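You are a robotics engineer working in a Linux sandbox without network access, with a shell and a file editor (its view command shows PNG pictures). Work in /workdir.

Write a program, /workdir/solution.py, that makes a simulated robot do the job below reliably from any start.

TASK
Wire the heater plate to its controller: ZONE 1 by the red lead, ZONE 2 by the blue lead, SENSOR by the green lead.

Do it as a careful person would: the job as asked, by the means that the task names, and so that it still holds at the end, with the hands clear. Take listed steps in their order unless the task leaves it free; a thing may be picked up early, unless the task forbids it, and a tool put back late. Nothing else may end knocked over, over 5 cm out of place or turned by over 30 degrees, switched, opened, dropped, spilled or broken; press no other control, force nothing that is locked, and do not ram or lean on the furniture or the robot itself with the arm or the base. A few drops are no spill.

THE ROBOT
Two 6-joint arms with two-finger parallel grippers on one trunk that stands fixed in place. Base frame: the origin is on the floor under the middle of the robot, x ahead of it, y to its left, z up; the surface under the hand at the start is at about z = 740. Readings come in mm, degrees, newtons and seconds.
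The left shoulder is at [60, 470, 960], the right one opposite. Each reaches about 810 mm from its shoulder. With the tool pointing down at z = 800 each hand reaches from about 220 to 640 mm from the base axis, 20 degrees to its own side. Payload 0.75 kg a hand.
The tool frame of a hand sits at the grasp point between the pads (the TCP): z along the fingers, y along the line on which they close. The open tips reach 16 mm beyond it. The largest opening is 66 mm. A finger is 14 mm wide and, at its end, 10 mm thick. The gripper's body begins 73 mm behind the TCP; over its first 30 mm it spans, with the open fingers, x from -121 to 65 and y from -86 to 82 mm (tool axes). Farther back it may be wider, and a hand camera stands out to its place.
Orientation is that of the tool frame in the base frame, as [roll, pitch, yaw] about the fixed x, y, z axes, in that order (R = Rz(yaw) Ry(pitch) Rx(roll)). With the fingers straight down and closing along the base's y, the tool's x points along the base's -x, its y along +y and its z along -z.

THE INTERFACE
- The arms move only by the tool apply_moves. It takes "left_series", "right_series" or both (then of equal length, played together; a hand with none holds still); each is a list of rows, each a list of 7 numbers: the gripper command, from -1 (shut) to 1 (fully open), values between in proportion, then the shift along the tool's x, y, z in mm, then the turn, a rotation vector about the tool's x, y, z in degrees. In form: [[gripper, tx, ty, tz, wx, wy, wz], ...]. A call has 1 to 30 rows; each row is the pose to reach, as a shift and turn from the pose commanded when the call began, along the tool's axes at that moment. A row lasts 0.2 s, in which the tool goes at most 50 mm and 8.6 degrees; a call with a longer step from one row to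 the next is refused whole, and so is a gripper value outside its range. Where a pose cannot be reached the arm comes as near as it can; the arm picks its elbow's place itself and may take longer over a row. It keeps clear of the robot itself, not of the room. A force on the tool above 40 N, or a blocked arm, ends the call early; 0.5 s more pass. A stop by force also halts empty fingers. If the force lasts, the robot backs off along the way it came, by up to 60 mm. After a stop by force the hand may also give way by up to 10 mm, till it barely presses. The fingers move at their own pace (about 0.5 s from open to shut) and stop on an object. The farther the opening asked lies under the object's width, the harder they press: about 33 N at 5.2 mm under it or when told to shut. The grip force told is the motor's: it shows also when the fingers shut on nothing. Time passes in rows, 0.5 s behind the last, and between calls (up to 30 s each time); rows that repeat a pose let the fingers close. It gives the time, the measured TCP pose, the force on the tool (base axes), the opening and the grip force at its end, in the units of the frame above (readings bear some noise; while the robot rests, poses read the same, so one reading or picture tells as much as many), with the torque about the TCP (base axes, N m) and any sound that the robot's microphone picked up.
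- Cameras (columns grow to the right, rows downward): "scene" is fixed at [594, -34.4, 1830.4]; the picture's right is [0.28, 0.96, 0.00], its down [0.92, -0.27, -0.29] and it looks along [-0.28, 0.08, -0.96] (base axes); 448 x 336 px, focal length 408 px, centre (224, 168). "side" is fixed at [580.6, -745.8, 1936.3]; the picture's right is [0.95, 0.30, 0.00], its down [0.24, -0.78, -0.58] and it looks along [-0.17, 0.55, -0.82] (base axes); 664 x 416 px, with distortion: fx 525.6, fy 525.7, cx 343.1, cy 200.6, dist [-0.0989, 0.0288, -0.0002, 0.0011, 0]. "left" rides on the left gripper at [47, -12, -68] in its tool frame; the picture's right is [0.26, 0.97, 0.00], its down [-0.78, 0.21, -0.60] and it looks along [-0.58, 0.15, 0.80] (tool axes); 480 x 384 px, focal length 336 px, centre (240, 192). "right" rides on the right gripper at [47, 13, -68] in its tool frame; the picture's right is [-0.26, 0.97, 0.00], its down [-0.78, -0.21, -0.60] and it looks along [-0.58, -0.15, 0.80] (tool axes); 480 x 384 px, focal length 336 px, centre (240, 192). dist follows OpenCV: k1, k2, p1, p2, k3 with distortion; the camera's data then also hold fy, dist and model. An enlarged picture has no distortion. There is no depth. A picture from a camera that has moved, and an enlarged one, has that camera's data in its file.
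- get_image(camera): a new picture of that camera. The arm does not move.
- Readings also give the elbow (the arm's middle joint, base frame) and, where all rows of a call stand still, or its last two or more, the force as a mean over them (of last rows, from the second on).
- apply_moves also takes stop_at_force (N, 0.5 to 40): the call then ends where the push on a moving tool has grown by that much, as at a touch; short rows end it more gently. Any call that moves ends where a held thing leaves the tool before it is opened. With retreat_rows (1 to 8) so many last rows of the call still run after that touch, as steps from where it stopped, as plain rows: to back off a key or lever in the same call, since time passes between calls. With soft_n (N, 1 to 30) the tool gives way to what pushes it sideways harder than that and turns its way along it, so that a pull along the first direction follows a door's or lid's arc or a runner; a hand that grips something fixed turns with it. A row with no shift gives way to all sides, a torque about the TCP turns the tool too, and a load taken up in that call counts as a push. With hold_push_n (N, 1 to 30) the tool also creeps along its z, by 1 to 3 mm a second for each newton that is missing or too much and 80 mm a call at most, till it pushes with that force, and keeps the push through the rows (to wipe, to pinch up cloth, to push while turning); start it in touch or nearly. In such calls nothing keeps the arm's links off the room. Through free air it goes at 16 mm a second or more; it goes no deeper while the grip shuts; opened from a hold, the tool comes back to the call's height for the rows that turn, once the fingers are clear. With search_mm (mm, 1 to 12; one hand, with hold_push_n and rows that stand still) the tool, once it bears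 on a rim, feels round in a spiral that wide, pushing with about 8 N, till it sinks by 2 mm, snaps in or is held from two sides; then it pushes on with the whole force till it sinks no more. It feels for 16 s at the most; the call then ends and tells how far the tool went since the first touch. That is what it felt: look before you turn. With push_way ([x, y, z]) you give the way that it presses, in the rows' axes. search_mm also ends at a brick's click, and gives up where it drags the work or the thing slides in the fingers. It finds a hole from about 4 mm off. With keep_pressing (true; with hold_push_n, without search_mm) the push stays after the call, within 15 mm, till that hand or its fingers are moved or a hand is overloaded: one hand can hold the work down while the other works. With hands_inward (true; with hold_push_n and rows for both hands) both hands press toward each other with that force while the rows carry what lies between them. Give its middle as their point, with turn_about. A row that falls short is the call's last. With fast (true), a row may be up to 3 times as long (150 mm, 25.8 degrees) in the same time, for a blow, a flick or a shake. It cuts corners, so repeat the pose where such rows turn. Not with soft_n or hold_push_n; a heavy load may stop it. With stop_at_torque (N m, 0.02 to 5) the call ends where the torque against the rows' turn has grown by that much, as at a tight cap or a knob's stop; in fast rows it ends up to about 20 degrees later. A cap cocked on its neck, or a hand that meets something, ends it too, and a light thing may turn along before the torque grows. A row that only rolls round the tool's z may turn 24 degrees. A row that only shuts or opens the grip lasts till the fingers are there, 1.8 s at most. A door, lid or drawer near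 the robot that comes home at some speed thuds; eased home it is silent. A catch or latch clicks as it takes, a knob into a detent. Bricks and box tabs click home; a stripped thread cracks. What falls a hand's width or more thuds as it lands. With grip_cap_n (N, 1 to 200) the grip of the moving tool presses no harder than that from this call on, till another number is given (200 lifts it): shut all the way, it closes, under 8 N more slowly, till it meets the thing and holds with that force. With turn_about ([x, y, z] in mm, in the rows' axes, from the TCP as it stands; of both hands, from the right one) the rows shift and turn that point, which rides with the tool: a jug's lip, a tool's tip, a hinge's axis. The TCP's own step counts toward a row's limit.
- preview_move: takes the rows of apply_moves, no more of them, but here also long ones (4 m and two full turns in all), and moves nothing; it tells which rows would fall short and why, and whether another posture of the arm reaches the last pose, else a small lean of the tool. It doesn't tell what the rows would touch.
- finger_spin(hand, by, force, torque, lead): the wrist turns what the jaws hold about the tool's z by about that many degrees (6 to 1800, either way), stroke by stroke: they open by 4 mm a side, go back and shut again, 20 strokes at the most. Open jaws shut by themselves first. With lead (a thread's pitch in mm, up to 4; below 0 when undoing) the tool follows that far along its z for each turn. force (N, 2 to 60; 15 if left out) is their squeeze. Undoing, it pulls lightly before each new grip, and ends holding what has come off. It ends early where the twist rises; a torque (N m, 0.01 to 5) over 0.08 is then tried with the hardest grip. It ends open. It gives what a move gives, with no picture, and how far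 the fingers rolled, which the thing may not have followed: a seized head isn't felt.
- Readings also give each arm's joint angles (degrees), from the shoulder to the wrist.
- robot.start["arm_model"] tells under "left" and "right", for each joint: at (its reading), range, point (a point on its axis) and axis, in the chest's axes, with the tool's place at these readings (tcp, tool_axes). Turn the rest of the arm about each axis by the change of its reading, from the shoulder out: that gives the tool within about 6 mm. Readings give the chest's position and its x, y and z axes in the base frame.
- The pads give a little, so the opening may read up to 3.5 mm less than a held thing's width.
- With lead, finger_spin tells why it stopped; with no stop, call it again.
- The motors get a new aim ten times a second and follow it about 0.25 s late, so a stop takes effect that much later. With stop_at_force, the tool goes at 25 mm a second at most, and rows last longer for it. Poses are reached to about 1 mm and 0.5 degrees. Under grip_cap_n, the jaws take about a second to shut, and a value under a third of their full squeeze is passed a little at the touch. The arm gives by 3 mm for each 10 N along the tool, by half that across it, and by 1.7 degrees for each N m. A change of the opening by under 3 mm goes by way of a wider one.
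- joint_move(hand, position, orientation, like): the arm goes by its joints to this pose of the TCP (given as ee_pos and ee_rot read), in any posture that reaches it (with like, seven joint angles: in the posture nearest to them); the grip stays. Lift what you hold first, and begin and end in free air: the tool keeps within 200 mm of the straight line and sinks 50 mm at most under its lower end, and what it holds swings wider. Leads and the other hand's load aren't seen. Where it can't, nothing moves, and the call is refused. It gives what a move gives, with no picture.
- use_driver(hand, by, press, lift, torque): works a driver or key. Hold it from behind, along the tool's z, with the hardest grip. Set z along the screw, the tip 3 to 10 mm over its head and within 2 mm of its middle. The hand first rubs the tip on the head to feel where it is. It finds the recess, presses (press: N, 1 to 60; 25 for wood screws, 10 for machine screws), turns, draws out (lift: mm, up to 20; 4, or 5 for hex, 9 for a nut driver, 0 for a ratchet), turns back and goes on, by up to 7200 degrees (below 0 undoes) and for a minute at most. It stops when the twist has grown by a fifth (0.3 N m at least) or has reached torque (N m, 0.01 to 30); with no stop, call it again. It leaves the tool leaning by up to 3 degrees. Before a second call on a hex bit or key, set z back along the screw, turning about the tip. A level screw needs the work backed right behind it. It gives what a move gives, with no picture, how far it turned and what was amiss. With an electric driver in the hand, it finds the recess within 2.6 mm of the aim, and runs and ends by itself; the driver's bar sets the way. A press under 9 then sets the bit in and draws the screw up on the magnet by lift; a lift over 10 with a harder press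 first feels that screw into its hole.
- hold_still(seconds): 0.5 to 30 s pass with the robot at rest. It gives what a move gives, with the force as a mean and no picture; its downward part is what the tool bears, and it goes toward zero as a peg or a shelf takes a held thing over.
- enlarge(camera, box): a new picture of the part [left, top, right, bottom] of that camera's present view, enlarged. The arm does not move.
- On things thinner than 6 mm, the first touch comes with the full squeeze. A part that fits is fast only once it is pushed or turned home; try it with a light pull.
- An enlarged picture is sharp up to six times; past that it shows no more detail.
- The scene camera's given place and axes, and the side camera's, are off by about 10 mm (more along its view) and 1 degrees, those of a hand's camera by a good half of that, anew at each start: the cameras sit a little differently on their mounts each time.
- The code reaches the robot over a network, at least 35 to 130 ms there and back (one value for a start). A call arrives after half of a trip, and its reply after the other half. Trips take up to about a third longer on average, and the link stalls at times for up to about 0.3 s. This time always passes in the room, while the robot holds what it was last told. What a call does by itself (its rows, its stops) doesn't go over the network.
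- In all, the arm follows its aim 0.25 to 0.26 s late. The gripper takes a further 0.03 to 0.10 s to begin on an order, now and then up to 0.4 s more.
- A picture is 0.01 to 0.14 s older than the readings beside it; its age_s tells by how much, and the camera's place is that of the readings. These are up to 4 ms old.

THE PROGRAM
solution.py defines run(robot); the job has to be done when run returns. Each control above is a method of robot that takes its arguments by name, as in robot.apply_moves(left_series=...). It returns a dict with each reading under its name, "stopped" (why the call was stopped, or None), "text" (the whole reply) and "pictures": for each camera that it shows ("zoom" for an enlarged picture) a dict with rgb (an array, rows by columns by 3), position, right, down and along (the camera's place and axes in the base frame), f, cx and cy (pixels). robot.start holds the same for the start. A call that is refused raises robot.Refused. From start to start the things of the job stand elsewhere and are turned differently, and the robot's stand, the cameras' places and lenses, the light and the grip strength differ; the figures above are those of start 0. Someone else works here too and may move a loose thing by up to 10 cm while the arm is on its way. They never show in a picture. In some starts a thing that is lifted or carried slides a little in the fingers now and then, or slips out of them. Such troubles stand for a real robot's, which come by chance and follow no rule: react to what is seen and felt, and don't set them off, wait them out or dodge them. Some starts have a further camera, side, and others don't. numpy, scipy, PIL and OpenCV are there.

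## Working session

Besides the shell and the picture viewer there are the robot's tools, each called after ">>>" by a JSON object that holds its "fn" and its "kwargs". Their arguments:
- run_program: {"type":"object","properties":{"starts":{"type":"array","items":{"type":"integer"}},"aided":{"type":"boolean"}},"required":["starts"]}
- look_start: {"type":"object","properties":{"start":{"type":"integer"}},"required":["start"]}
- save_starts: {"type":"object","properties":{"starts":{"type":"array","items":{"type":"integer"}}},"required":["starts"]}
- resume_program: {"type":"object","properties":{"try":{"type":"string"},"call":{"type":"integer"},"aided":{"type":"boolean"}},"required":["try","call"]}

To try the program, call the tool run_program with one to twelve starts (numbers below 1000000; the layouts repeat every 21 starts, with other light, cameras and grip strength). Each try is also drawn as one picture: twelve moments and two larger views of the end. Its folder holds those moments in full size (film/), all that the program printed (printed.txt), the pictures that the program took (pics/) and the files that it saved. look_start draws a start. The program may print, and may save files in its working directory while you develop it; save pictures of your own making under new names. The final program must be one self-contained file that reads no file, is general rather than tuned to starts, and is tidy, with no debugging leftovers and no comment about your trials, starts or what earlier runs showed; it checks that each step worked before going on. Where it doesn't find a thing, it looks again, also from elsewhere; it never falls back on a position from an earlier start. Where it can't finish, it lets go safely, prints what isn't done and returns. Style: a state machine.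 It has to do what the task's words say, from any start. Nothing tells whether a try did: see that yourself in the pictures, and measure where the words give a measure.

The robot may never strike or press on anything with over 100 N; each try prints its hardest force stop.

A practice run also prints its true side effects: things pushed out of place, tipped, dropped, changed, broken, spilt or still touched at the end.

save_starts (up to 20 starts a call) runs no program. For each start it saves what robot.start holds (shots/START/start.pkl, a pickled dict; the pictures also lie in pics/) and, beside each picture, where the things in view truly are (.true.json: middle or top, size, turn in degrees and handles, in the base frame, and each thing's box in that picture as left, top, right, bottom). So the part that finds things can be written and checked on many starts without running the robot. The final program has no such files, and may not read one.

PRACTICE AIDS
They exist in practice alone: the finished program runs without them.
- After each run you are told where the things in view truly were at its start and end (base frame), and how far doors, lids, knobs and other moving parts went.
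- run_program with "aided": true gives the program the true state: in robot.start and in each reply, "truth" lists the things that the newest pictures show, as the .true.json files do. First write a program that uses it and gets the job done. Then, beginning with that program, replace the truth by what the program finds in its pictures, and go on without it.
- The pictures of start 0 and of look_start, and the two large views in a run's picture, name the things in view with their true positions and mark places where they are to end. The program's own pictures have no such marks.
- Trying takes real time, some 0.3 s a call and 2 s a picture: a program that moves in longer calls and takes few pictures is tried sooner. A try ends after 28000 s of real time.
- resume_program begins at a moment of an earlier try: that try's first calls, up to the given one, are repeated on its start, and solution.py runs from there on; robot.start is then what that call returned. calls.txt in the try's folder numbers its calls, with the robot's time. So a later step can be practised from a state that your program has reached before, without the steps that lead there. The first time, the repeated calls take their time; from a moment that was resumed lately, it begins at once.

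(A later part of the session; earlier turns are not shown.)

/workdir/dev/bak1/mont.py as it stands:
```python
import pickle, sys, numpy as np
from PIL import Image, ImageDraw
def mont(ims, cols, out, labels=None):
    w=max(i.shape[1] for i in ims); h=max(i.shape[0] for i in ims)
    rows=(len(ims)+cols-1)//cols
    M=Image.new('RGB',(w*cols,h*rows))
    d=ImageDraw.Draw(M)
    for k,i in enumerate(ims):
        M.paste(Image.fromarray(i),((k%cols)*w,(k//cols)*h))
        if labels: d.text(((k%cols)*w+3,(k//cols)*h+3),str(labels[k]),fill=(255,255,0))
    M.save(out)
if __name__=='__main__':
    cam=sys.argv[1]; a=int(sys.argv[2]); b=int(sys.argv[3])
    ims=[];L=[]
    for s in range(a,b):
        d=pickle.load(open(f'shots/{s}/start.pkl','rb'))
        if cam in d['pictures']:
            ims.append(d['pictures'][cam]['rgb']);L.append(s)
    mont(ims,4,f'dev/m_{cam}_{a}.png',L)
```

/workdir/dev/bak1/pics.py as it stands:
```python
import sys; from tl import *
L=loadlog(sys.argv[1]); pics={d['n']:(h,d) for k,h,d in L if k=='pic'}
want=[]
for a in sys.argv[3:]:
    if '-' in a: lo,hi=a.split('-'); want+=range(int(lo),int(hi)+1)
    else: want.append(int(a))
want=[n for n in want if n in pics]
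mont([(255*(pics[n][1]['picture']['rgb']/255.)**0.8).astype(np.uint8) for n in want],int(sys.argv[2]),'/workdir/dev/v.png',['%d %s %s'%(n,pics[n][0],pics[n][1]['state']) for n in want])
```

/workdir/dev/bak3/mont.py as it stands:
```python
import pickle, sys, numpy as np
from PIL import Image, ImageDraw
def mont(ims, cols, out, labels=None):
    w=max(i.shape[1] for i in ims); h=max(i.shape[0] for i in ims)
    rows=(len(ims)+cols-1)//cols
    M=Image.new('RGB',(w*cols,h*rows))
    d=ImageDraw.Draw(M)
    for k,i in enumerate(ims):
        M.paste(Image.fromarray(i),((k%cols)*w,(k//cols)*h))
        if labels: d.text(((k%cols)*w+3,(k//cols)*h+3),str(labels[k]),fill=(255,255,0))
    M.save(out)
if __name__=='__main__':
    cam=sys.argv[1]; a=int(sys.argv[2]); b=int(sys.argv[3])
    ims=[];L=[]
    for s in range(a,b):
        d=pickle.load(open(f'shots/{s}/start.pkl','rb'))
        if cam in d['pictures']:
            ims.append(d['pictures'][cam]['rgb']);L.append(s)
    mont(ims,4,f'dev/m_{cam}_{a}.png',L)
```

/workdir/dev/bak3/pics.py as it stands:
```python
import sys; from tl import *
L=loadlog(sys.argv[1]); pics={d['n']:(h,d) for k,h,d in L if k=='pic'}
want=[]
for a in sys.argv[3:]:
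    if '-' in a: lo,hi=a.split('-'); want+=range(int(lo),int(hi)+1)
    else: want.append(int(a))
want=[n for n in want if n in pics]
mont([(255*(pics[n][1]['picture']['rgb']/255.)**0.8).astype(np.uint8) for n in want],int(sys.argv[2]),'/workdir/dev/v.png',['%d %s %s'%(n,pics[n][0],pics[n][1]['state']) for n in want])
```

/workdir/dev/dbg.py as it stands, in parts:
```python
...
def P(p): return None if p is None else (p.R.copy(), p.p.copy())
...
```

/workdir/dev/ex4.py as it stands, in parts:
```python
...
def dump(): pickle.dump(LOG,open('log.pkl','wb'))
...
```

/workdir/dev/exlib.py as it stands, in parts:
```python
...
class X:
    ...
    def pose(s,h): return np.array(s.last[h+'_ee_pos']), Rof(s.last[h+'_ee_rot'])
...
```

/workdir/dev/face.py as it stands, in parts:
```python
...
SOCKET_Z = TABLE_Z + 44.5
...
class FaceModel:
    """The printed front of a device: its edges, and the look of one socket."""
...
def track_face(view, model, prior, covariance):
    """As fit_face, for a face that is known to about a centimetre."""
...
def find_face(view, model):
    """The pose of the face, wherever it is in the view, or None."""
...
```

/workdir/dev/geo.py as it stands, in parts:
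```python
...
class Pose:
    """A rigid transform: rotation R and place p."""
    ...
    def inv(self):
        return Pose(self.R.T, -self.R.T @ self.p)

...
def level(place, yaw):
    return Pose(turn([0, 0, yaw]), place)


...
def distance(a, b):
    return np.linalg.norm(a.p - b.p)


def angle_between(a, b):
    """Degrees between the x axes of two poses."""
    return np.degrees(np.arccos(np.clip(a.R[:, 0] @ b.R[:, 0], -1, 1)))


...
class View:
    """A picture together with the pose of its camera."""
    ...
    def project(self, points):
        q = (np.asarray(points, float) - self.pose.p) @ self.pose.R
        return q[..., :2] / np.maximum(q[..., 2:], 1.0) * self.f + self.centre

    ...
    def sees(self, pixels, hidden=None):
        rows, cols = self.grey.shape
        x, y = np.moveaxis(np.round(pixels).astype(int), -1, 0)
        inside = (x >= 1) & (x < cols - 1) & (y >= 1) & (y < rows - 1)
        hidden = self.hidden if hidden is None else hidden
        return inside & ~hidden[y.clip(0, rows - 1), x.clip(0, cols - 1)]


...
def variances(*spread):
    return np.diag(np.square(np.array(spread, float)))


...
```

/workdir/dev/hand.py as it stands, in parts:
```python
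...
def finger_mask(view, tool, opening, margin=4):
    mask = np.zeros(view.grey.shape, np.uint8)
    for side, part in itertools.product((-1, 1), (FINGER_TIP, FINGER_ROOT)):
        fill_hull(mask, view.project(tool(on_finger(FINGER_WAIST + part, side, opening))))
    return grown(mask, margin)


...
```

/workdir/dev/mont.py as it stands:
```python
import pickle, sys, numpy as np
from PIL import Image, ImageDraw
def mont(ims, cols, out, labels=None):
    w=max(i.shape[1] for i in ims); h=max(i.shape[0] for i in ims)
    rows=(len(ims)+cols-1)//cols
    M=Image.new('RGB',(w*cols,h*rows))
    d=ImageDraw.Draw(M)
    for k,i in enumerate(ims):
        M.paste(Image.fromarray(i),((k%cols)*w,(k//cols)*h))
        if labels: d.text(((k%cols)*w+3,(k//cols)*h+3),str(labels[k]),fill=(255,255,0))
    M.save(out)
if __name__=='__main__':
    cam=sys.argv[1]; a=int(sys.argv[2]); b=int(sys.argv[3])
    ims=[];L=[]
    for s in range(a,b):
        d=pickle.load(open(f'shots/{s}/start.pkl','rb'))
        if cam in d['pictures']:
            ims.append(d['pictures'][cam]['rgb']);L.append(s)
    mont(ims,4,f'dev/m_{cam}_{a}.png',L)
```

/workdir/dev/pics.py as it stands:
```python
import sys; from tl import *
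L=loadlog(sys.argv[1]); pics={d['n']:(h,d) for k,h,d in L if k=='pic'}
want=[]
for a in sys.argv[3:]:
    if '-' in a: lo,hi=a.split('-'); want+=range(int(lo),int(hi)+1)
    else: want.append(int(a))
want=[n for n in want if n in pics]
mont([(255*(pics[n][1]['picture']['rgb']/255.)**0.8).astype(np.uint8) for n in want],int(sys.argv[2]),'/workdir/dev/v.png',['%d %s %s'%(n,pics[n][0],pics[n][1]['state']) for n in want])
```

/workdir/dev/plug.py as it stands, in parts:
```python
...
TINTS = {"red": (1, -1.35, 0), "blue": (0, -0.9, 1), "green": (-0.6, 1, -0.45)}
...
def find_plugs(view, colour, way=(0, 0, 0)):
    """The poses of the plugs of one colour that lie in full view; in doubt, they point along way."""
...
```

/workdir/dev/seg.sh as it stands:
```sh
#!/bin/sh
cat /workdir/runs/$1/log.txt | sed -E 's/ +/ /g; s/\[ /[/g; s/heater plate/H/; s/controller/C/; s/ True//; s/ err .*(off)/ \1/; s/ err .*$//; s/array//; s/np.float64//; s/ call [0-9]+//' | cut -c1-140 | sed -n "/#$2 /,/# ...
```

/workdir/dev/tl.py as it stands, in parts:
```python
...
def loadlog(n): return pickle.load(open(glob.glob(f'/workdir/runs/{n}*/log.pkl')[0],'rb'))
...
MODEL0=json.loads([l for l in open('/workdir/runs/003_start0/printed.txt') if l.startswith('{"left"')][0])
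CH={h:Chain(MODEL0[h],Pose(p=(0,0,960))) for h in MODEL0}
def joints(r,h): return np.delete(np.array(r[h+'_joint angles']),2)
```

>>> {"fn": "run_program", "kwargs": {"starts": [22,26,3,8], "aided": true}}

```text
start 22: the program ran to its end; ended at 1165 s after 600 calls; force stops 6, the hardest at 48 N; side effects: none; picture: runs/020_start22/film.png
truly, at the start (base frame, mm): red lead middle [510.0, 40.0, 744.0]; red plug middle [591.0, 303.0, 749.0], turned -49.0 degrees; red plug middle [506.0, -236.0, 749.0], turned -149.0 degrees; blue lead middle [328.0, 44.0, 744.0]; blue plug middle [399.0, 310.0, 749.0], turned -47.0 degrees; blue plug middle [335.0, -232.0, 749.0], turned -147.0 degrees; green lead middle [237.0, -39.0, 744.0]; green plug middle [270.0, 235.0, 749.0], turned -39.0 degrees; green plug middle [282.0, -311.0, 749.0], turned -139.0 degrees; heat controller middle [630.0, 124.0, 805.0], turned -94.0 degrees
truly, at the end (base frame, mm): red lead middle [510.0, 40.0, 744.0]; red plug middle [591.0, 303.0, 749.0], turned -49.0 degrees; red plug middle [506.0, -236.0, 749.0], turned -149.0 degrees; blue lead middle [428.0, -6.0, 763.0]; blue plug middle [540.0, 129.0, 785.0], turned -93.0 degrees; blue plug middle [592.0, -137.0, 785.0], turned -101.0 degrees; green lead middle [417.0, -63.0, 762.0]; green plug middle [535.0, 67.0, 784.0], turned -94.0 degrees; green plug middle [577.0, -197.0, 785.0], turned -102.0 degrees
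Not done: the red lead isn't in ZONE 1 of the controller.
Not done: the red lead isn't in ZONE 1 of the heater plate.
pics 188 {'hover': 25, 'grip': 5, 'set_down': 1, 'push': 4, 'recover': 6, 'find_lead': 11, 'draw': 2, 'inspect': 1}

start 26: the program ran to its end; ended at 967 s after 630 calls; force stops 1, the hardest at 42 N; side effects: none; picture: runs/020_start26/film.png
truly, at the start (base frame, mm): red lead middle [307.0, 210.0, 744.0]; red plug middle [287.0, 485.0, 749.0], turned -28.0 degrees; red plug middle [404.0, -48.0, 749.0], turned -128.0 degrees; blue lead middle [393.0, 0.0, 744.0]; blue plug middle [466.0, 266.0, 749.0], turned -47.0 degrees; blue plug middle [398.0, -275.0, 749.0], turned -147.0 degrees; green lead middle [258.0, 117.0, 744.0]; green plug middle [317.0, 386.0, 750.0], turned -44.0 degrees; green plug middle [279.0, -158.0, 749.0], turned -144.0 degrees; heat controller middle [629.0, 289.0, 805.0], turned -71.0 degrees
truly, at the end (base frame, mm): red lead middle [450.0, 163.0, 762.0]; red plug middle [522.0, 316.0, 785.0], turned -69.0 degrees; red plug middle [545.0, -64.0, 785.0], turned -122.0 degrees; blue lead middle [527.0, 159.0, 764.0]; blue plug middle [543.0, 259.0, 785.0], turned -71.0 degrees; blue plug middle [605.0, 44.0, 785.0], turned -121.0 degrees; green lead middle [483.0, 177.0, 769.0]; green plug middle [564.0, 201.0, 785.0], turned -71.0 degrees; green plug middle [575.0, -10.0, 784.0], turned -119.0 degrees; heat controller middle [629.0, 289.0, 805.0], turned -71.0 degrees
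pics 199 {'hover': 13, 'grip': 12, 'set_down': 6, 'push': 7, 'recover': 1, 'find_lead': 6, 'draw': 5, 'inspect': 1}

start 3: the program ran to its end; ended at 1355 s after 829 calls; force stops 2, the hardest at 54 N; side effects: none; picture: runs/020_start3/film.png
truly, at the start (base frame, mm): red lead middle [428.0, 109.0, 744.0]; red plug middle [454.0, 383.0, 749.0], turned -37.0 degrees; red plug middle [480.0, -162.0, 749.0], turned -137.0 degrees; blue lead middle [383.0, 18.0, 744.0]; blue plug middle [458.0, 282.0, 750.0], turned -48.0 degrees; blue plug middle [385.0, -258.0, 749.0], turned -148.0 degrees; green lead middle [252.0, 23.0, 744.0]; green plug middle [262.0, 299.0, 749.0], turned -34.0 degrees; green plug middle [319.0, -244.0, 749.0], turned -134.0 degrees; heater plate middle [660.0, -44.0, 781.0], turned -76.0 degrees; heat controller middle [608.0, 263.0, 805.0], turned -77.0 degrees
truly, at the end (base frame, mm): red lead middle [442.0, 68.0, 760.0]; red plug middle [505.0, 303.0, 785.0], turned -78.0 degrees; red plug middle [552.0, -134.0, 784.0], turned -77.0 degrees; blue lead middle [266.0, -47.0, 690.0]; blue plug middle [176.0, -48.0, 477.0], turned -173.0 degrees; blue plug middle [468.0, -8.0, 750.0], turned -97.0 degrees; green lead middle [218.0, 42.0, 739.0]; green plug middle [316.0, 292.0, 749.0], turned -57.0 degrees; green plug middle [275.0, -194.0, 749.0], turned -110.0 degrees; heat controller middle [608.0, 263.0, 805.0], turned -77.0 degrees
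CAP
Not done: the blue lead isn't in ZONE 2 of the controller.
Not done: the green lead isn't in SENSOR of the controller.
Not done: the blue lead isn't in ZONE 2 of the heater plate.
Not done: the green lead isn't in SENSOR of the heater plate.
pics 301 {'search': 5, 'hover': 19, 'grip': 9, 'set_down': 4, 'push': 4, 'recover': 3, 'find_lead': 8, 'draw': 6, 'inspect': 3}

start 8: the program ran to its end; ended at 818 s after 489 calls; force stops 0; side effects: none; picture: runs/020_start8/film.png
truly, at the start (base frame, mm): red lead middle [490.0, 57.0, 744.0]; red plug middle [577.0, 319.0, 749.0], turned -50.0 degrees; red plug middle [481.0, -218.0, 749.0], turned -150.0 degrees; blue lead middle [344.0, 20.0, 744.0]; blue plug middle [373.0, 295.0, 749.0], turned -36.0 degrees; blue plug middle [402.0, -250.0, 749.0], turned -136.0 degrees; green lead middle [319.0, -134.0, 744.0]; green plug middle [313.0, 144.0, 749.0], turned -27.0 degrees; green plug middle [413.0, -392.0, 749.0], turned -129.0 degrees; heater plate middle [666.0, -199.0, 781.0], turned -84.0 degrees; heat controller middle [638.0, 97.0, 805.0], turned -70.0 degrees
truly, at the end (base frame, mm): red lead middle [428.0, -94.0, 761.0]; red plug middle [531.0, 124.0, 785.0], turned -70.0 degrees; red plug middle [547.0, -273.0, 785.0], turned -84.0 degrees; blue lead middle [400.0, -64.0, 764.0]; blue plug middle [552.0, 66.0, 784.0], turned -74.0 degrees; blue plug middle [534.0, -150.0, 785.0], turned -84.0 degrees; green lead middle [413.0, -116.0, 769.0]; green plug middle [573.0, 7.0, 784.0], turned -73.0 degrees; green plug middle [540.0, -212.0, 785.0], turned -85.0 degrees
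pics 157 {'hover': 7, 'grip': 7, 'set_down': 1, 'push': 6, 'recover': 1, 'find_lead': 6, 'draw': 5, 'inspect': 1}
```

```bash
cd /workdir/dev; for s in 22 26 3 8; do echo == $s; grep -E -A0 "^FORCED|^FIND_LEAD|^PINCH|^DRAW|haul|pinched|^RECOVER|!!|heard [a-z]" ../runs/020_start$s/log.txt | sed -E 's/ +/ /g; s/\[ /[/g' | cut -c1-170 | grep -v -E "heard snap|^DRAW|^PINCH"; done
```

```text
== 22
FORCED ('red', 'controller')
FIND_LEAD 39s call 16
 haul red left [40 -20 0 0] [539.7 252. 749.5] y47.1 t0.0 [-134.9 -57.3 10.4] opening 66.1 tool [304.3 379.1 1002.4]
--
 !! Stopped stopped in row 8 (left hand): the force on the tool passed its limit at 44 N (the readings are from after the stop); the commanded pose is now the measured on
RECOVER 66s call 31
--
FIND_LEAD 156s call 68
 haul red left [40 -20 0 0] [539.5 251.3 749.5] y48.2 t0.0 [-142.5 -13.1 10.4] opening 65.9 tool [301.6 378.3 995.3]
--
 !! Stopped stopped in row 8 (left hand): the force on the tool passed its limit at 40 N (the readings are from after the stop); the commanded pose is now the measured on
RECOVER 189s call 83
--
FIND_LEAD 276s call 120
 haul red left [40 -20 0 0] [540.1 252.2 749.5] y46.6 t0.0 [-142.9 -12.8 10.4] opening 66.0 tool [299. 379.1 997. ]
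--
 !! Stopped stopped in row 8 (left hand): the force on the tool passed its limit at 48 N (the readings are from after the stop); the commanded pose is now the measured on
RECOVER 313s call 137
--
FIND_LEAD 401s call 173
 haul red left [40 -20 0 0] [540.3 250.2 749.5] y50.4 t0.0 [-134.2 -58. 10.4] opening 65.9 tool [302.3 378.2 997.1]
--
 !! Stopped stopped in row 8 (left hand): the force on the tool passed its limit at 40 N (the readings are from after the stop); the commanded pose is now the measured on
RECOVER 435s call 189
--
FIND_LEAD 524s call 225
 haul red left [40 -20 0 0] [538.7 253.6 749.5] y45.5 t0.0 [-135.3 -57. 10.4] opening 65.8 tool [300.9 378.3 998.2]
--
 !! Stopped stopped in row 8 (left hand): the force on the tool passed its limit at 40 N (the readings are from after the stop); the commanded pose is now the measured on
RECOVER 560s call 241
--
FIND_LEAD 651s call 277
--
FORCED ('red', 'heater plate')
FIND_LEAD 651s call 277
--
FORCED ('blue', 'controller')
FIND_LEAD 651s call 277
 haul blue left [28 0 0 0] [392.9 263.2 749.5] y45.9 t0.0 [57.3 -13.1 10.4] opening 65.8 tool [449.9 138.7 1040.4]
 pinched 4.3 [-2.7, 0.7, 8.2] [374.4, 278.9, 762.8] time_s: 708.1 | left_ee_pos: [374.4, 278.9, 762.8] | left_ee_rot: [170.9, 28.2, -129.6] | left_wrist_force: [-2.7, 0.7
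 haul blue left [28 0 0 0] [392.9 263.2 749.5] y45.9 t0.0 [57.3 -13.1 10.4] opening 4.3 tool [374.6 280.3 796.8]
--
--
FORCED ('blue', 'heater plate')
FIND_LEAD 774s call 349
 haul blue right [28 0 0 0] [311.8 -207.3 749.5] y131.7 t0.0 [-41.5 31.4 10.4] opening 66.3 tool [278. -124.3 1096. ]
 pinched 4.1 [0.1, -2.6, 8.4] [296.6, -214.8, 759.4] time_s: 824.4 | left_ee_pos: [294.4, 377.1, 982.6] | left_ee_rot: [175.9, -1.2, 173.5] | left_wrist_force: [-0.7, 0.6
 haul blue right [28 0 0 0] [311.8 -207.3 749.5] y131.7 t0.0 [-41.5 31.4 10.4] opening 4.1 tool [296.5 -214.9 795.4]
--
--
FORCED ('green', 'controller')
FIND_LEAD 907s call 430
 haul green left [28 0 0 0] [275.8 234.3 749.5] y-125.5 t0.0 [80.6 14.8 10.4] opening 66.2 tool [302.6 379.9 1002. ]
 pinched 34.2 [5.5, -2.5, -3.4] [218.7, 227.6, 812.2] time_s: 946.5 | left_ee_pos: [218.7, 227.6, 812.2] | left_ee_rot: [171.1, 27.2, 67.0] | left_wrist_force: [5.5, -2.5
RECOVER 948s call 449
--
--
FORCED ('green', 'heater plate')
FIND_LEAD 1006s call 495
 haul green right [28 0 0 0] [263.1 -286.1 749.5] y135.4 t0.0 [66.6 -57.8 10.4] opening 65.6 tool [278.4 -118.7 1084.4]
--
== 26
FORCED ('red', 'controller')
FIND_LEAD 87s call 45
 haul red left [28 0 0 0] [276.5 457.2 749.5] y-116.4 t0.0 [-4.1 -52.6 10.4] opening 65.7 tool [300.5 378.4 995.5]
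 pinched 4.3 [-0.6, 1.3, 11.2] [266.1, 419.2, 759.1] time_s: 123.8 | left_ee_pos: [266.1, 419.2, 759.1] | left_ee_rot: [-177.4, 25.9, 93.8] | left_wrist_force: [-0.6, 1.3
 haul red left [28 0 0 0] [276.5 457.2 749.5] y-116.4 t0.0 [-4.1 -52.6 10.4] opening 4.3 tool [264.7 419.2 794.9]
--
--
FORCED ('red', 'heater plate')
FIND_LEAD 213s call 133
 haul red left [28 0 0 0] [481.6 281.9 749.5] y4.7 t0.0 [-117.7 82.1 10.4] opening 66.2 tool [300.5 377.4 994.4]
--
--
FORCED ('blue', 'heater plate')
FIND_LEAD 392s call 268
 haul blue right [28 0 0 0] [385.1 -193.4 749.5] y106.0 t0.0 [75. -17.5 10.4] opening 66.2 tool [277. -121.9 1091.3]
 pinched 4.5 [-8.5, -5.9, 8.4] [387.5, -162.1, 759.1] time_s: 432.6 | left_ee_pos: [304.0, 374.0, 993.9] | left_ee_rot: [-177.9, -2.2, -175.8] | left_wrist_force: [-1.0, 
 haul blue right [28 0 0 0] [385.1 -193.4 749.5] y106.0 t0.0 [75. -17.5 10.4] opening 4.5 tool [381.7 -161.6 787.6]
--
 heard thud stopped in row 9 (right hand): the held thing left the tool; the commanded pose is now the
 !! Stopped stopped in row 9 (right hand): the held thing left the tool; the commanded pose is now the measured one
RECOVER 525s call 341 blue heater plate 
--
--
FORCED ('blue', 'controller')
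FIND_LEAD 618s call 407
 haul blue left [4 0 0 0] [291.9 317. 749.5] y-34.0 t0.0 [-24.6 77.3 9.5] opening 65.9 tool [299.5 378.7 994.9]
 pinched 4.3 [-3.2, 1.8, 4.8] [309.3, 339.5, 756.9] time_s: 659.8 | left_ee_pos: [309.3, 339.5, 756.9] | left_ee_rot: [-178.9, 4.0, 156.2] | left_wrist_force: [-3.2, 1.8,
 haul blue left [4 0 0 0] [291.9 317. 749.5] y-34.0 t0.0 [-24.6 77.3 9.5] opening 4.3 tool [303.1 338.8 787.6]
--
--
FORCED ('green', 'heater plate')
FIND_LEAD 745s call 489
 haul green right [4 0 0 0] [270.7 -114.4 749.5] y56.9 t0.0 [57.6 -36.5 9.5] opening 65.8 tool [279.3 -118.6 1083.7]
 pinched 4.4 [-5.8, -3.4, 9.2] [279.1, -103.6, 756.4] time_s: 783.3 | left_ee_pos: [301.4, 380.4, 990.1] | left_ee_rot: [-179.4, -2.8, -174.9] | left_wrist_force: [-1.3, 
 haul green right [4 0 0 0] [270.7 -114.4 749.5] y56.9 t0.0 [57.6 -36.5 9.5] opening 4.4 tool [282.6 -99.6 784.2]
--
--
FORCED ('green', 'controller')
FIND_LEAD 850s call 556
 haul green left [4 0 0 0] [364.5 344.5 749.5] y-27.1 t0.0 [-48.4 67.5 9.5] opening 65.8 tool [301.7 377.7 995. ]
 pinched 4.5 [-5.8, -1.9, 11.7] [370.9, 364.4, 756.0] time_s: 889.4 | left_ee_pos: [370.9, 364.4, 756.0] | left_ee_rot: [-178.9, 2.7, 161.3] | left_wrist_force: [-5.8, -1
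 haul green left [4 0 0 0] [364.5 344.5 749.5] y-27.1 t0.0 [-48.4 67.5 9.5] opening 4.1 tool [366.9 366.5 788.5]
--
== 3
FORCED ('red', 'heater plate')
FIND_LEAD 86s call 45
 haul red right [28 0 0 0] [457.7 -129.8 749.5] y112.2 t0.0 [-58.9 7.1 10.4] opening 65.7 tool [279.6 -117.4 1086.5]
 pinched 4.3 [-8.8, -6.9, 8.5] [434.9, -136.2, 749.4] time_s: 126.3 | left_ee_pos: [300.3, 379.5, 989.6] | left_ee_rot: [-177.6, -3.6, -179.1] | left_wrist_force: [-1.9, 
 haul red right [28 0 0 0] [457.7 -129.8 749.5] y112.2 t0.0 [-58.9 7.1 10.4] opening 4.3 tool [436.4 -138.2 774.1]
--
--
FORCED ('red', 'controller')
FIND_LEAD 194s call 111
 haul red left [28 0 0 0] [396.7 260.2 749.5] y59.8 t0.0 [-31.7 -143.8 10.4] opening 65.6 tool [300.5 377.6 995.4]
 pinched 4.6 [-2.3, -0.9, 10.4] [390.7, 262.3, 755.9] time_s: 235.0 | left_ee_pos: [390.7, 262.3, 755.9] | left_ee_rot: [-178.6, 24.6, -104.7] | left_wrist_force: [-2.3, 
 haul red left [28 0 0 0] [396.7 260.2 749.5] y59.8 t0.0 [-31.7 -143.8 10.4] opening 4.6 tool [390.3 261.4 792.4]
--
--
FORCED ('blue', 'heater plate')
FIND_LEAD 382s call 228
 haul blue right [28 0 0 0] [322.5 -182. 749.5] y-70.7 t0.0 [93.6 100.8 10.4] opening 66.2 tool [281.2 -119.3 1087.4]
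 pinched 4.4 [0.3, 4.1, 9.4] [325.2, -168.6, 758.8] time_s: 424.7 | left_ee_pos: [298.6, 369.0, 997.4] | left_ee_rot: [-179.1, -3.4, -173.3] | left_wrist_force: [-2.2, -0
 haul blue right [28 0 0 0] [322.5 -182. 749.5] y-70.7 t0.0 [93.6 100.8 10.4] opening 4.4 tool [326.8 -164.5 790. ]
--
--
FORCED ('blue', 'controller')
FIND_LEAD 510s call 313
 haul blue left [28 0 0 0] [262.4 238.9 749.5] y-122.8 t0.0 [22. -53.6 10.4] opening 66.1 tool [300.6 377.7 993.2]
 pinched 0.0 [-1.9, 0.0, 8.2] [256.5, 231.0, 766.4] time_s: 551.4 | left_ee_pos: [256.5, 231.0, 766.4] | left_ee_rot: [-176.2, 24.2, 76.8] | left_wrist_force: [-1.9, 0.0,
RECOVER 553s call 334
--
RECOVER 621s call 379 green controller ASIDE
--
 heard thud, thud 
--
FIND_LEAD 705s call 425
 haul blue right [28 0 0 0] [363.7 -66.2 749.5] y5.7 t0.0 [46.9 -114.4 10.4] opening 65.7 tool [276.6 -120.6 1094.6]
 pinched 4.0 [-4.7, -11.6, 6.6] [336.3, -27.7, 759.5] time_s: 745.8 | left_ee_pos: [299.9, 367.2, 991.6] | left_ee_rot: [-179.0, -3.7, -173.2] | left_wrist_force: [-1.6, 
 haul blue right [28 0 0 0] [363.7 -66.2 749.5] y5.7 t0.0 [46.9 -114.4 10.4] opening 4.0 tool [341.6 -28.8 788.6]
--
FIND_LEAD 893s call 538
 haul blue right [4 0 0 0] [269.6 -121.8 749.5] y2.4 t0.0 [107.2 43.8 9.5] opening 66.0 tool [279.6 -119.3 1082.6]
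 pinched 33.8 [-0.7, 0.5, 4.9] [248.0, -82.8, 766.7] time_s: 928.8 | left_ee_pos: [303.2, 373.1, 986.9] | left_ee_rot: [177.9, -3.1, -171.1] | left_wrist_force: [-2.8, -0
 haul blue right [4 0 0 0] [269.6 -121.8 749.5] y2.4 t0.0 [107.2 43.8 9.5] opening 4.4 tool [247.5 -83.2 791.6]
--
FIND_LEAD 1132s call 689
 haul blue right [28 0 0 0] [256.5 -80.8 749.5] y170.5 t0.0 [140.1 -47.5 10.4] opening 65.9 tool [279.9 -119.1 1083.6]
 pinched 4.3 [-2.7, -6.9, 9.7] [300.3, -25.1, 747.1] time_s: 1175.1 | left_ee_pos: [300.3, 373.1, 987.1] | left_ee_rot: [177.5, -3.1, -170.2] | left_wrist_force: [-2.4, 1
 haul blue right [28 0 0 0] [256.5 -80.8 749.5] y170.5 t0.0 [140.1 -47.5 10.4] opening 4.3 tool [298.1 -23.4 769.5]
--
 heard pop 
--
 !! Stopped stopped in row 4 (right hand): the force on the tool passed its limit at 40 N (the readings are from after the stop); the commanded pose is now the measured o
RECOVER 1308s call 800 blue heater plate 
--
FIND_LEAD 1329s call 813
== 8
FORCED ('red', 'controller')
FIND_LEAD 119s call 62
 haul red left [16 0 0 0] [521.5 298.1 749.5] y51.5 t0.0 [-133.5 30.2 10.4] opening 65.9 tool [301.6 382.4 994.9]
 pinched 4.3 [-3.8, 1.6, 9.3] [532.2, 277.2, 758.7] time_s: 156.8 | left_ee_pos: [532.2, 277.2, 758.7] | left_ee_rot: [-179.4, 17.8, -130.8] | left_wrist_force: [-3.8, 1.
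 haul red left [16 0 0 0] [521.5 298.1 749.5] y51.5 t0.0 [-133.5 30.2 10.4] opening 4.3 tool [534.1 275.7 784.7]
--
--
FORCED ('red', 'heater plate')
FIND_LEAD 227s call 132
 haul red right [16 0 0 0] [458.5 -210.9 749.5] y16.1 t0.0 [-87.5 -5.1 10.4] opening 65.6 tool [276.1 -122.1 1093. ]
 pinched 4.9 [-6.9, -4.8, 6.8] [445.0, -207.4, 757.7] time_s: 263.2 | left_ee_pos: [299.6, 380.6, 1005.1] | left_ee_rot: [-177.9, 1.3, -180.0] | left_wrist_force: [-2.2, 
 haul red right [16 0 0 0] [458.5 -210.9 749.5] y16.1 t0.0 [-87.5 -5.1 10.4] opening 4.5 tool [444.3 -208.2 785.8]
--
--
FORCED ('blue', 'controller')
FIND_LEAD 341s call 207
 haul blue left [28 0 0 0] [354.7 309.3 749.5] y-118.0 t0.0 [-57.2 -7.9 10.4] opening 65.4 tool [298.3 377.8 992.7]
 pinched 4.2 [-4.5, 2.5, 8.0] [342.1, 272.2, 754.8] time_s: 380.8 | left_ee_pos: [342.1, 272.2, 754.8] | left_ee_rot: [-179.1, 30.2, 73.5] | left_wrist_force: [-4.5, 2.5,
 haul blue left [28 0 0 0] [354.7 309.3 749.5] y-118.0 t0.0 [-57.2 -7.9 10.4] opening 4.2 tool [340.8 278.1 781.8]
--
--
FORCED ('blue', 'heater plate')
FIND_LEAD 449s call 272
 haul blue right [28 0 0 0] [274.1 -287. 749.5] y127.7 t0.0 [-1. 54.5 10.4] opening 65.9 tool [278.5 -122. 1092.1]
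 pinched 0.0 [-6.1, -3.1, 6.7] [263.7, -288.4, 759.5] time_s: 495.0 | left_ee_pos: [300.8, 380.4, 998.3] | left_ee_rot: [-178.7, 1.6, -179.2] | left_wrist_force: [-1.8, 1
RECOVER 496s call 292
--
--
FORCED ('green', 'heater plate')
FIND_LEAD 577s call 350
 haul green right [28 0 0 0] [403.5 -403.4 749.5] y137.1 t0.0 [-40.3 32.6 10.4] opening 65.8 tool [274.4 -122.3 1092.1]
 pinched 5.5 [-8.6, -0.7, 8.4] [376.5, -379.2, 752.5] time_s: 619.7 | left_ee_pos: [298.1, 383.2, 1002.1] | left_ee_rot: [-178.6, 1.8, -179.0] | left_wrist_force: [-2.9, 
 haul green right [28 0 0 0] [403.5 -403.4 749.5] y137.1 t0.0 [-40.3 32.6 10.4] opening 4.5 tool [378.1 -375.4 780.8]
--
FORCED ('green', 'controller')
FIND_LEAD 648s call 383
 haul green left [28 0 0 0] [293.4 171.4 749.5] y-97.2 t0.0 [72.3 18.1 10.4] opening 66.0 tool [297.1 377.3 997.7]
 pinched 4.0 [-6.3, 8.0, 10.5] [283.3, 140.1, 755.7] time_s: 696.1 | left_ee_pos: [283.3, 140.1, 755.7] | left_ee_rot: [-179.1, 30.4, 88.4] | left_wrist_force: [-6.3, 8.0
 haul green left [28 0 0 0] [293.4 171.4 749.5] y-97.2 t0.0 [72.3 18.1 10.4] opening 4.0 tool [283.3 141.6 781. ]
--
--
```

```bash
cd /workdir/dev; ./seg.sh 020_start22 5 34; python3 pics.py 020_start22 4 10 11 12 13 16-23
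```

```text
 #5 loose {'r': [(591, 306, 43)], 'b': [(403, 315, 43)], 'g': [(267, 238, 51), (267, 238, 51)]}
 mount [47.9 -17. -70.3] [0.1 -0.1 0. ] 1.0
FORCED ('red', 'C')
FIND_LEAD 39s
PINCH 51s
 haul red left [40 -20 0 0] [539.7 252. 749.5] y47.1 t0.0 [-134.9 -57.3 10.4] opening 66.1 tool [304.3 379.1 1002.4]
 heard None stopped in row 8 (left hand): the force on the tool passed its limit at 44 N (the readings
RECOVER 66s
SURVEY 70s
 #11 loose {'r': [(610, 305, 42)], 'b': [(419, 312, 43)], 'g': [(290, 240, 51)]}
 #12 loose {'r': [(591, 306, 43)], 'b': [(402, 315, 43)]}
 #13 loose {'r': [(520, -216, -57)], 'b': [(347, -219, -54)], 'g': [(298, -297, -46)]}
 #14 loose {'g': [(301, -295, -46)]}
 #15 loose {'r': [(587, 349, 39)]}
HOVER 98s left [22 0 -12 0] None
 #16 plug [606.5 299.3 755.8] y35.0 t2.3 miss [-60.9 60.6 84.3] T[591. 303. 749.] y41 t0
HOVER 108s left [10 0 -12 180] (([440., 210.]), 28)
 #17 plug False [606.5 299.3 755.8] y35.0 t2.3 miss [40.4 20.6 86. ] T[591. 303. 749.] y41 t0
 #18 loose {'r': [(591, 345, 39)]}
HOVER 124s left [22 0 -12 0] None
 #19 plug [606.8 299.3 755.7] y35.3 t3.3 miss [-59.3 57.6 82.3] T[591. 303. 749.] y41 t0
HOVER 134s left [10 0 -12 180] (([440., 210.]), 28)
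 #20 plug False [606.8 299.3 755.7] y35.3 t3.3 miss [42.5 21.5 88.2] T[591. 303. 749.] y41 t0
 #21 loose {'r': [(619, 310, 37)]}
FIND_LEAD 156s
PINCH 173s
 haul red left [40 -20 0 0] [539.5 251.3 749.5] y48.2 t0.0 [-142.5 -13.1 10.4] opening 65.9 tool [301.6 378.3 995.3]
 heard None stopped in row 8 (left hand): the force on the tool passed its limit at 40 N (the readings
RECOVER 189s
SURVEY 193s
 #27 loose {'r': [(610, 304, 41)], 'b': [(419, 312, 43)], 'g': [(290, 240, 51)]}
 #28 loose {'r': [(591, 306, 42)], 'b': [(402, 314, 43)]}
 #29 loose {'r': [(519, -215, -57)], 'b': [(346, -219, -54)], 'g': [(298, -297, -46)]}
 #30 loose {'b': [(352, -211, -55)], 'g': [(302, -295, -46)]}
 #31 loose {'r': [(588, 348, 38)]}
HOVER 221s left [22 0 -12 0] None
 #32 plug [605.8 299.9 754.8] y35.3 t3.3 miss [-58. 60. 83.6] T[591. 303. 749.] y41 t0
HOVER 231s left [16 0 -12 180] (([410., 180.]), 28)
 #33 plug False [605.8 299.9 754.8] y35.3 t3.3 miss [50.2 18.4 84.5] T[591. 303. 749.] y41 t0
 #34 loose {'r': [(591, 344, 39)]}
```

View /workdir/dev/v.png

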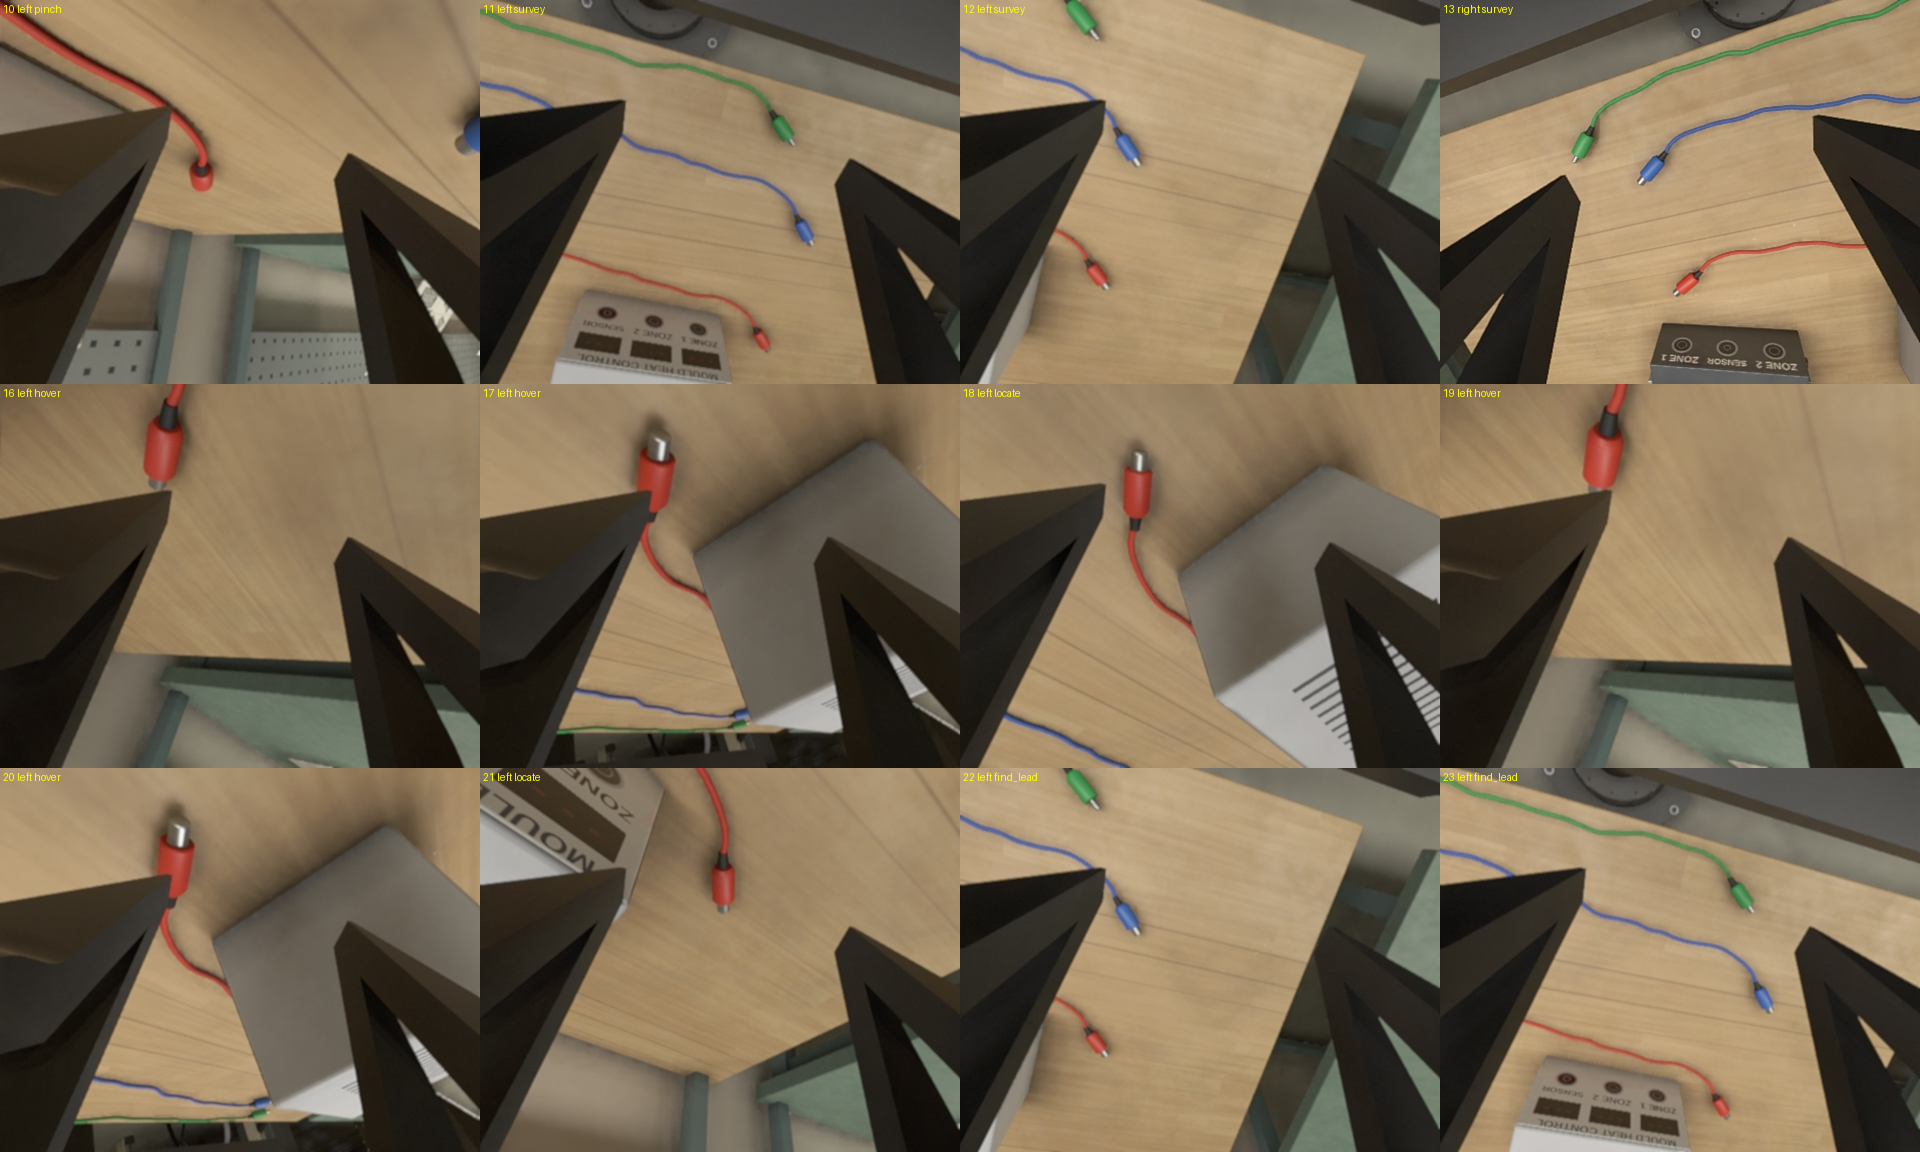

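```bash
cd /workdir/dev; ls *.py; python3 - <<'E'
from tl import *
L=loadlog('020_start22'); pics=[d for k,h,d in L if k=='pic']
print(pics[0].keys()); print(pics[0]['truth']); print(pics[1]['truth'][-3:]); print(MODEL0['left'])
E
```

```text
an.py
arm.py
arm0.py
dbg.py
e40.py
e41.py
ed.py
ex1.py
ex2.py
ex3.py
ex4.py
ex5.py
ex6.py
ex7.py
ex8.py
exlib.py
face.py
fing.py
fing2.py
force.py
geo.py
gs.py
hand.py
kin.py
lay.py
lr.py
main.py
mont.py
pics.py
pl.py
pl2.py
plan.py
plug.py
pu.py
rc.py
rect.py
show.py
t1.py
t10.py
t11.py
t12.py
t13.py
t14.py
t15.py
t16.py
t17.py
t18.py
t19.py
t2.py
t20.py
t21.py
t22.py
t23.py
t24.py
t25.py
t3.py
t30.py
t31.py
t32.py
t4.py
t5.py
t6.py
t7.py
t8.py
t9.py
tl.py
world.py
dict_keys(['n', 'state', 'picture', 'truth', 'tool', 'read', 'mount', 'opening', 'q', 'faces', 'colour', 'plug', 'held', 'device'])
[{'name': 'red lead', 'centre': [510.0, 40.0, 744.0], 'corners': [[488.0, -209.0, 748.0], [493.0, -213.0, 749.0], [572.0, 286.0, 749.0], [566.0, 284.0, 748.0]], 'top_z': 749.0}, {'name': 'red plug', 'centre': [591.0, 303.0, 749.0], 'size': [19.0, 19.0, 56.0], 'yaw': -49.0, 'tilt': 90, 'foot_top_z': [740.0, 759.0]}, {'name': 'red plug', 'centre': [506.0, -236.0, 749.0], 'size': [19.0, 19.0, 56.0], 'yaw': -149.0, 'tilt': 90, 'foot_top_z': [740.0, 759.0]}, {'name': 'blue lead', 'centre': [328.0, 44.0, 744.0], 'corners': [[315.0, -206.0, 748.0], [320.0, -210.0, 749.0], [380.0, 292.0, 749.0], [374.0, 289.0, 748.0]], 'top_z': 749.0}, {'name': 'blue plug', 'centre': [399.0, 310.0, 749.0], 'size': [19.0, 19.0, 56.0], 'yaw': -47.0, 'tilt': 90, 'foot_top_z': [740.0, 759.0]}, {'name': 'blue plug', 'centre': [335.0, -232.0, 749.0], 'size': [19.0, 19.0, 56.0], 'yaw': -147.0, 'tilt': 90, 'foot_top_z': [740.0, 759.0]}, {'name': 'green lead', 'centre': [237.0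, -39.0, 744.0], 'corners': [[248.0, 211.0, 748.0], [255.0, -283.0, 747.0], [265.0, -291.0, 749.0], [253.0, 214.0, 749.0]], 'top_z': 749.0}, {'name': 'green plug', 'centre': [270.0, 235.0, 749.0], 'size': [19.0, 19.0, 56.0], 'yaw': -39.0, 'tilt': 90, 'foot_top_z': [740.0, 759.0]}, {'name': 'green plug', 'centre': [282.0, -311.0, 749.0], 'size': [19.0, 19.0, 56.0], 'yaw': -139.0, 'tilt': 90, 'foot_top_z': [740.0, 759.0]}, {'name': 'heat controller', 'centre': [630.0, 124.0, 805.0], 'size': [200.0, 150.0, 130.0], 'yaw': -94.0, 'tilt': 0, 'foot_top_z': [740.0, 870.0]}]
[{'name': 'green plug', 'centre': [282.0, -311.0, 749.0], 'size': [19.0, 19.0, 56.0], 'yaw': -139.0, 'tilt': 90, 'foot_top_z': [740.0, 759.0]}, {'name': 'heater plate', 'centre': [701.0, -226.0, 781.0], 'size': [230.0, 220.0, 82.0], 'yaw': -103.0, 'tilt': 0, 'foot_top_z': [740.0, 822.0]}, {'name': 'heat controller', 'centre': [630.0, 124.0, 805.0], 'size': [200.0, 150.0, 130.0], 'yaw': -94.0, 'tilt': 0, 'foot_top_z': [740.0, 870.0]}]
{'at': [42.05, 13.14, 0.0, 79.61, -0.04, 88.07, 41.97], 'range': [[-175.0, 175.0], [-104.0, 70.0], [0.0, 0.0], [2.0, 178.0], [-175.0, 175.0], [-105.0, 126.0], [-175.0, 175.0]], 'point': [[60.0, 470.0, -48.0], [60.0, 470.0, 0.0], [60.0, 470.0, 0.0], [153.7, 385.5, 278.6], [302.0, 251.7, 269.0], [376.2, 184.8, 264.2], [375.1, 185.8, 159.5]], 'axis': [[0.0, 0.0, -1.0], [0.6698, 0.7425, 0.0], [0.0, 0.0, 0.0], [0.6698, 0.7425, 0.0], [-0.7417, 0.669, 0.048], [0.6698, 0.7425, 0.0006], [0.0103, -0.0101, 0.9999]], 'slides': [False, False, False, False, False, False, False], 'tcp': [374.2, 186.8, 64.5], 'tool_axes': [[-1.0, 0.0007, 0.0095], [0.0008, 0.9999, 0.0101], [-0.0095, 0.0101, -0.9999]]}
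```

```bash
cd /workdir/dev; cat > jo_data.py <<'E'
from tl import *
import os
from multiprocessing import Pool
MODELS=[FaceModel(False,-42,84),FaceModel(True,-44.2,36)]
FP=np.array([(0,63,0),(0,-63,0),(0,63,30),(0,-63,30),(0,0,-30)],float)
PP=np.array([(0,0,0),(-32,0,0)],float)
def one(path):
    L=pickle.load(open(path,'rb')); pics=[(h,d) for k,h,d in L if k=='pic']; dev={}
    for h,d in pics:
        for t in d['truth'] or []:
            if t['name'] in('heat controller','heater plate'):
                k=int(t['name']=='heater plate'); dev[k]=level((*t['centre'][:2],SOCKET_Z),t['yaw']+90)@Pose(p=(-(75,110)[k],0,0))
    out=[]
    for i,(h,d) in enumerate(pics[:130]):
        tool=Pose(*d['tool']); mount=Pose(*d['mount']); v=View(d['picture'],tool@mount); v.hidden=finger_mask(v,tool,d['opening'])
        rec=lambda kind,pose,true,pts: out.append(dict(h=h,n=d['n'],state=d['state'],kind=kind,q=d['q'],mount=d['mount'],tool=d['tool'],read=d['read'],cam=v.pose.inv()(pose(pts)),true=true(pts)))
        if d['state'] in ('read_faces','inspect','carry','verify'):
            for k in (0,1):
                if k not in dev or (d['state'] in('carry','verify') and k!=d['device']): continue
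                if d['state']=='read_faces':
                    p=find_face(v,MODELS[k])
                    if p is None or distance(p,dev[k])>90: continue
                else:
                    if d['faces'][k] is None or not v.sees(v.project(d['faces'][k][1]),np.zeros_like(v.hidden)): continue
                    p,_,ag,seen=track_face(v,MODELS[k],Pose(*d['faces'][k]),variances(10,10,10,5,5,5))
                    if ag<max(90,.75*seen): continue
                rec('face%d'%k,p,dev[k],FP)
        if d['state'] in ('survey','locate','hover','search'):
            for c in TINTS:
                T=[level(t['centre'],t['yaw']+90)@Pose(p=(16,0,0)) for t in d['truth'] or [] if t['name']==c+' plug' and t['centre'][2]<752]
                for p in find_plugs(v,c) if T else []:
                    t=min(T,key=lambda t:distance(t,p))
                    if distance(t,p)<80 and angle_between(t,p)<25: rec('plug',p,t,PP)
    return path.split('/')[-2],out
if __name__=='__main__':
    paths=sorted(glob.glob('/workdir/runs/019*/log.pkl')+glob.glob('/workdir/runs/018*/log.pkl')+glob.glob('/workdir/runs/020*/log.pkl'))
    with Pool(2) as P: D=dict(P.map(one,paths))
    pickle.dump(D,open('jo.pkl','wb')); print({k:len(v) for k,v in D.items()})
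E
time OMP_NUM_THREADS=1 python3 jo_data.py
```

```text
{'018_start10': 64, '018_start11': 44, '018_start13': 47, '018_start14': 60, '018_start15': 79, '018_start17': 80, '018_start19': 74, '018_start4': 80, '018_start8': 81, '018_start9': 96, '019_start11': 54, '019_start19': 77, '019_start21': 69, '019_start22': 106, '019_start23': 51, '019_start24': 60, '019_start25': 60, '019_start26': 63, '019_start27': 66, '019_start36': 81, '019_start38': 66, '019_start9': 50, '020_start22': 115, '020_start26': 91, '020_start3': 100, '020_start8': 88}
real	6m38.504s
user	10m58.468s
sys	0m55.897s
```

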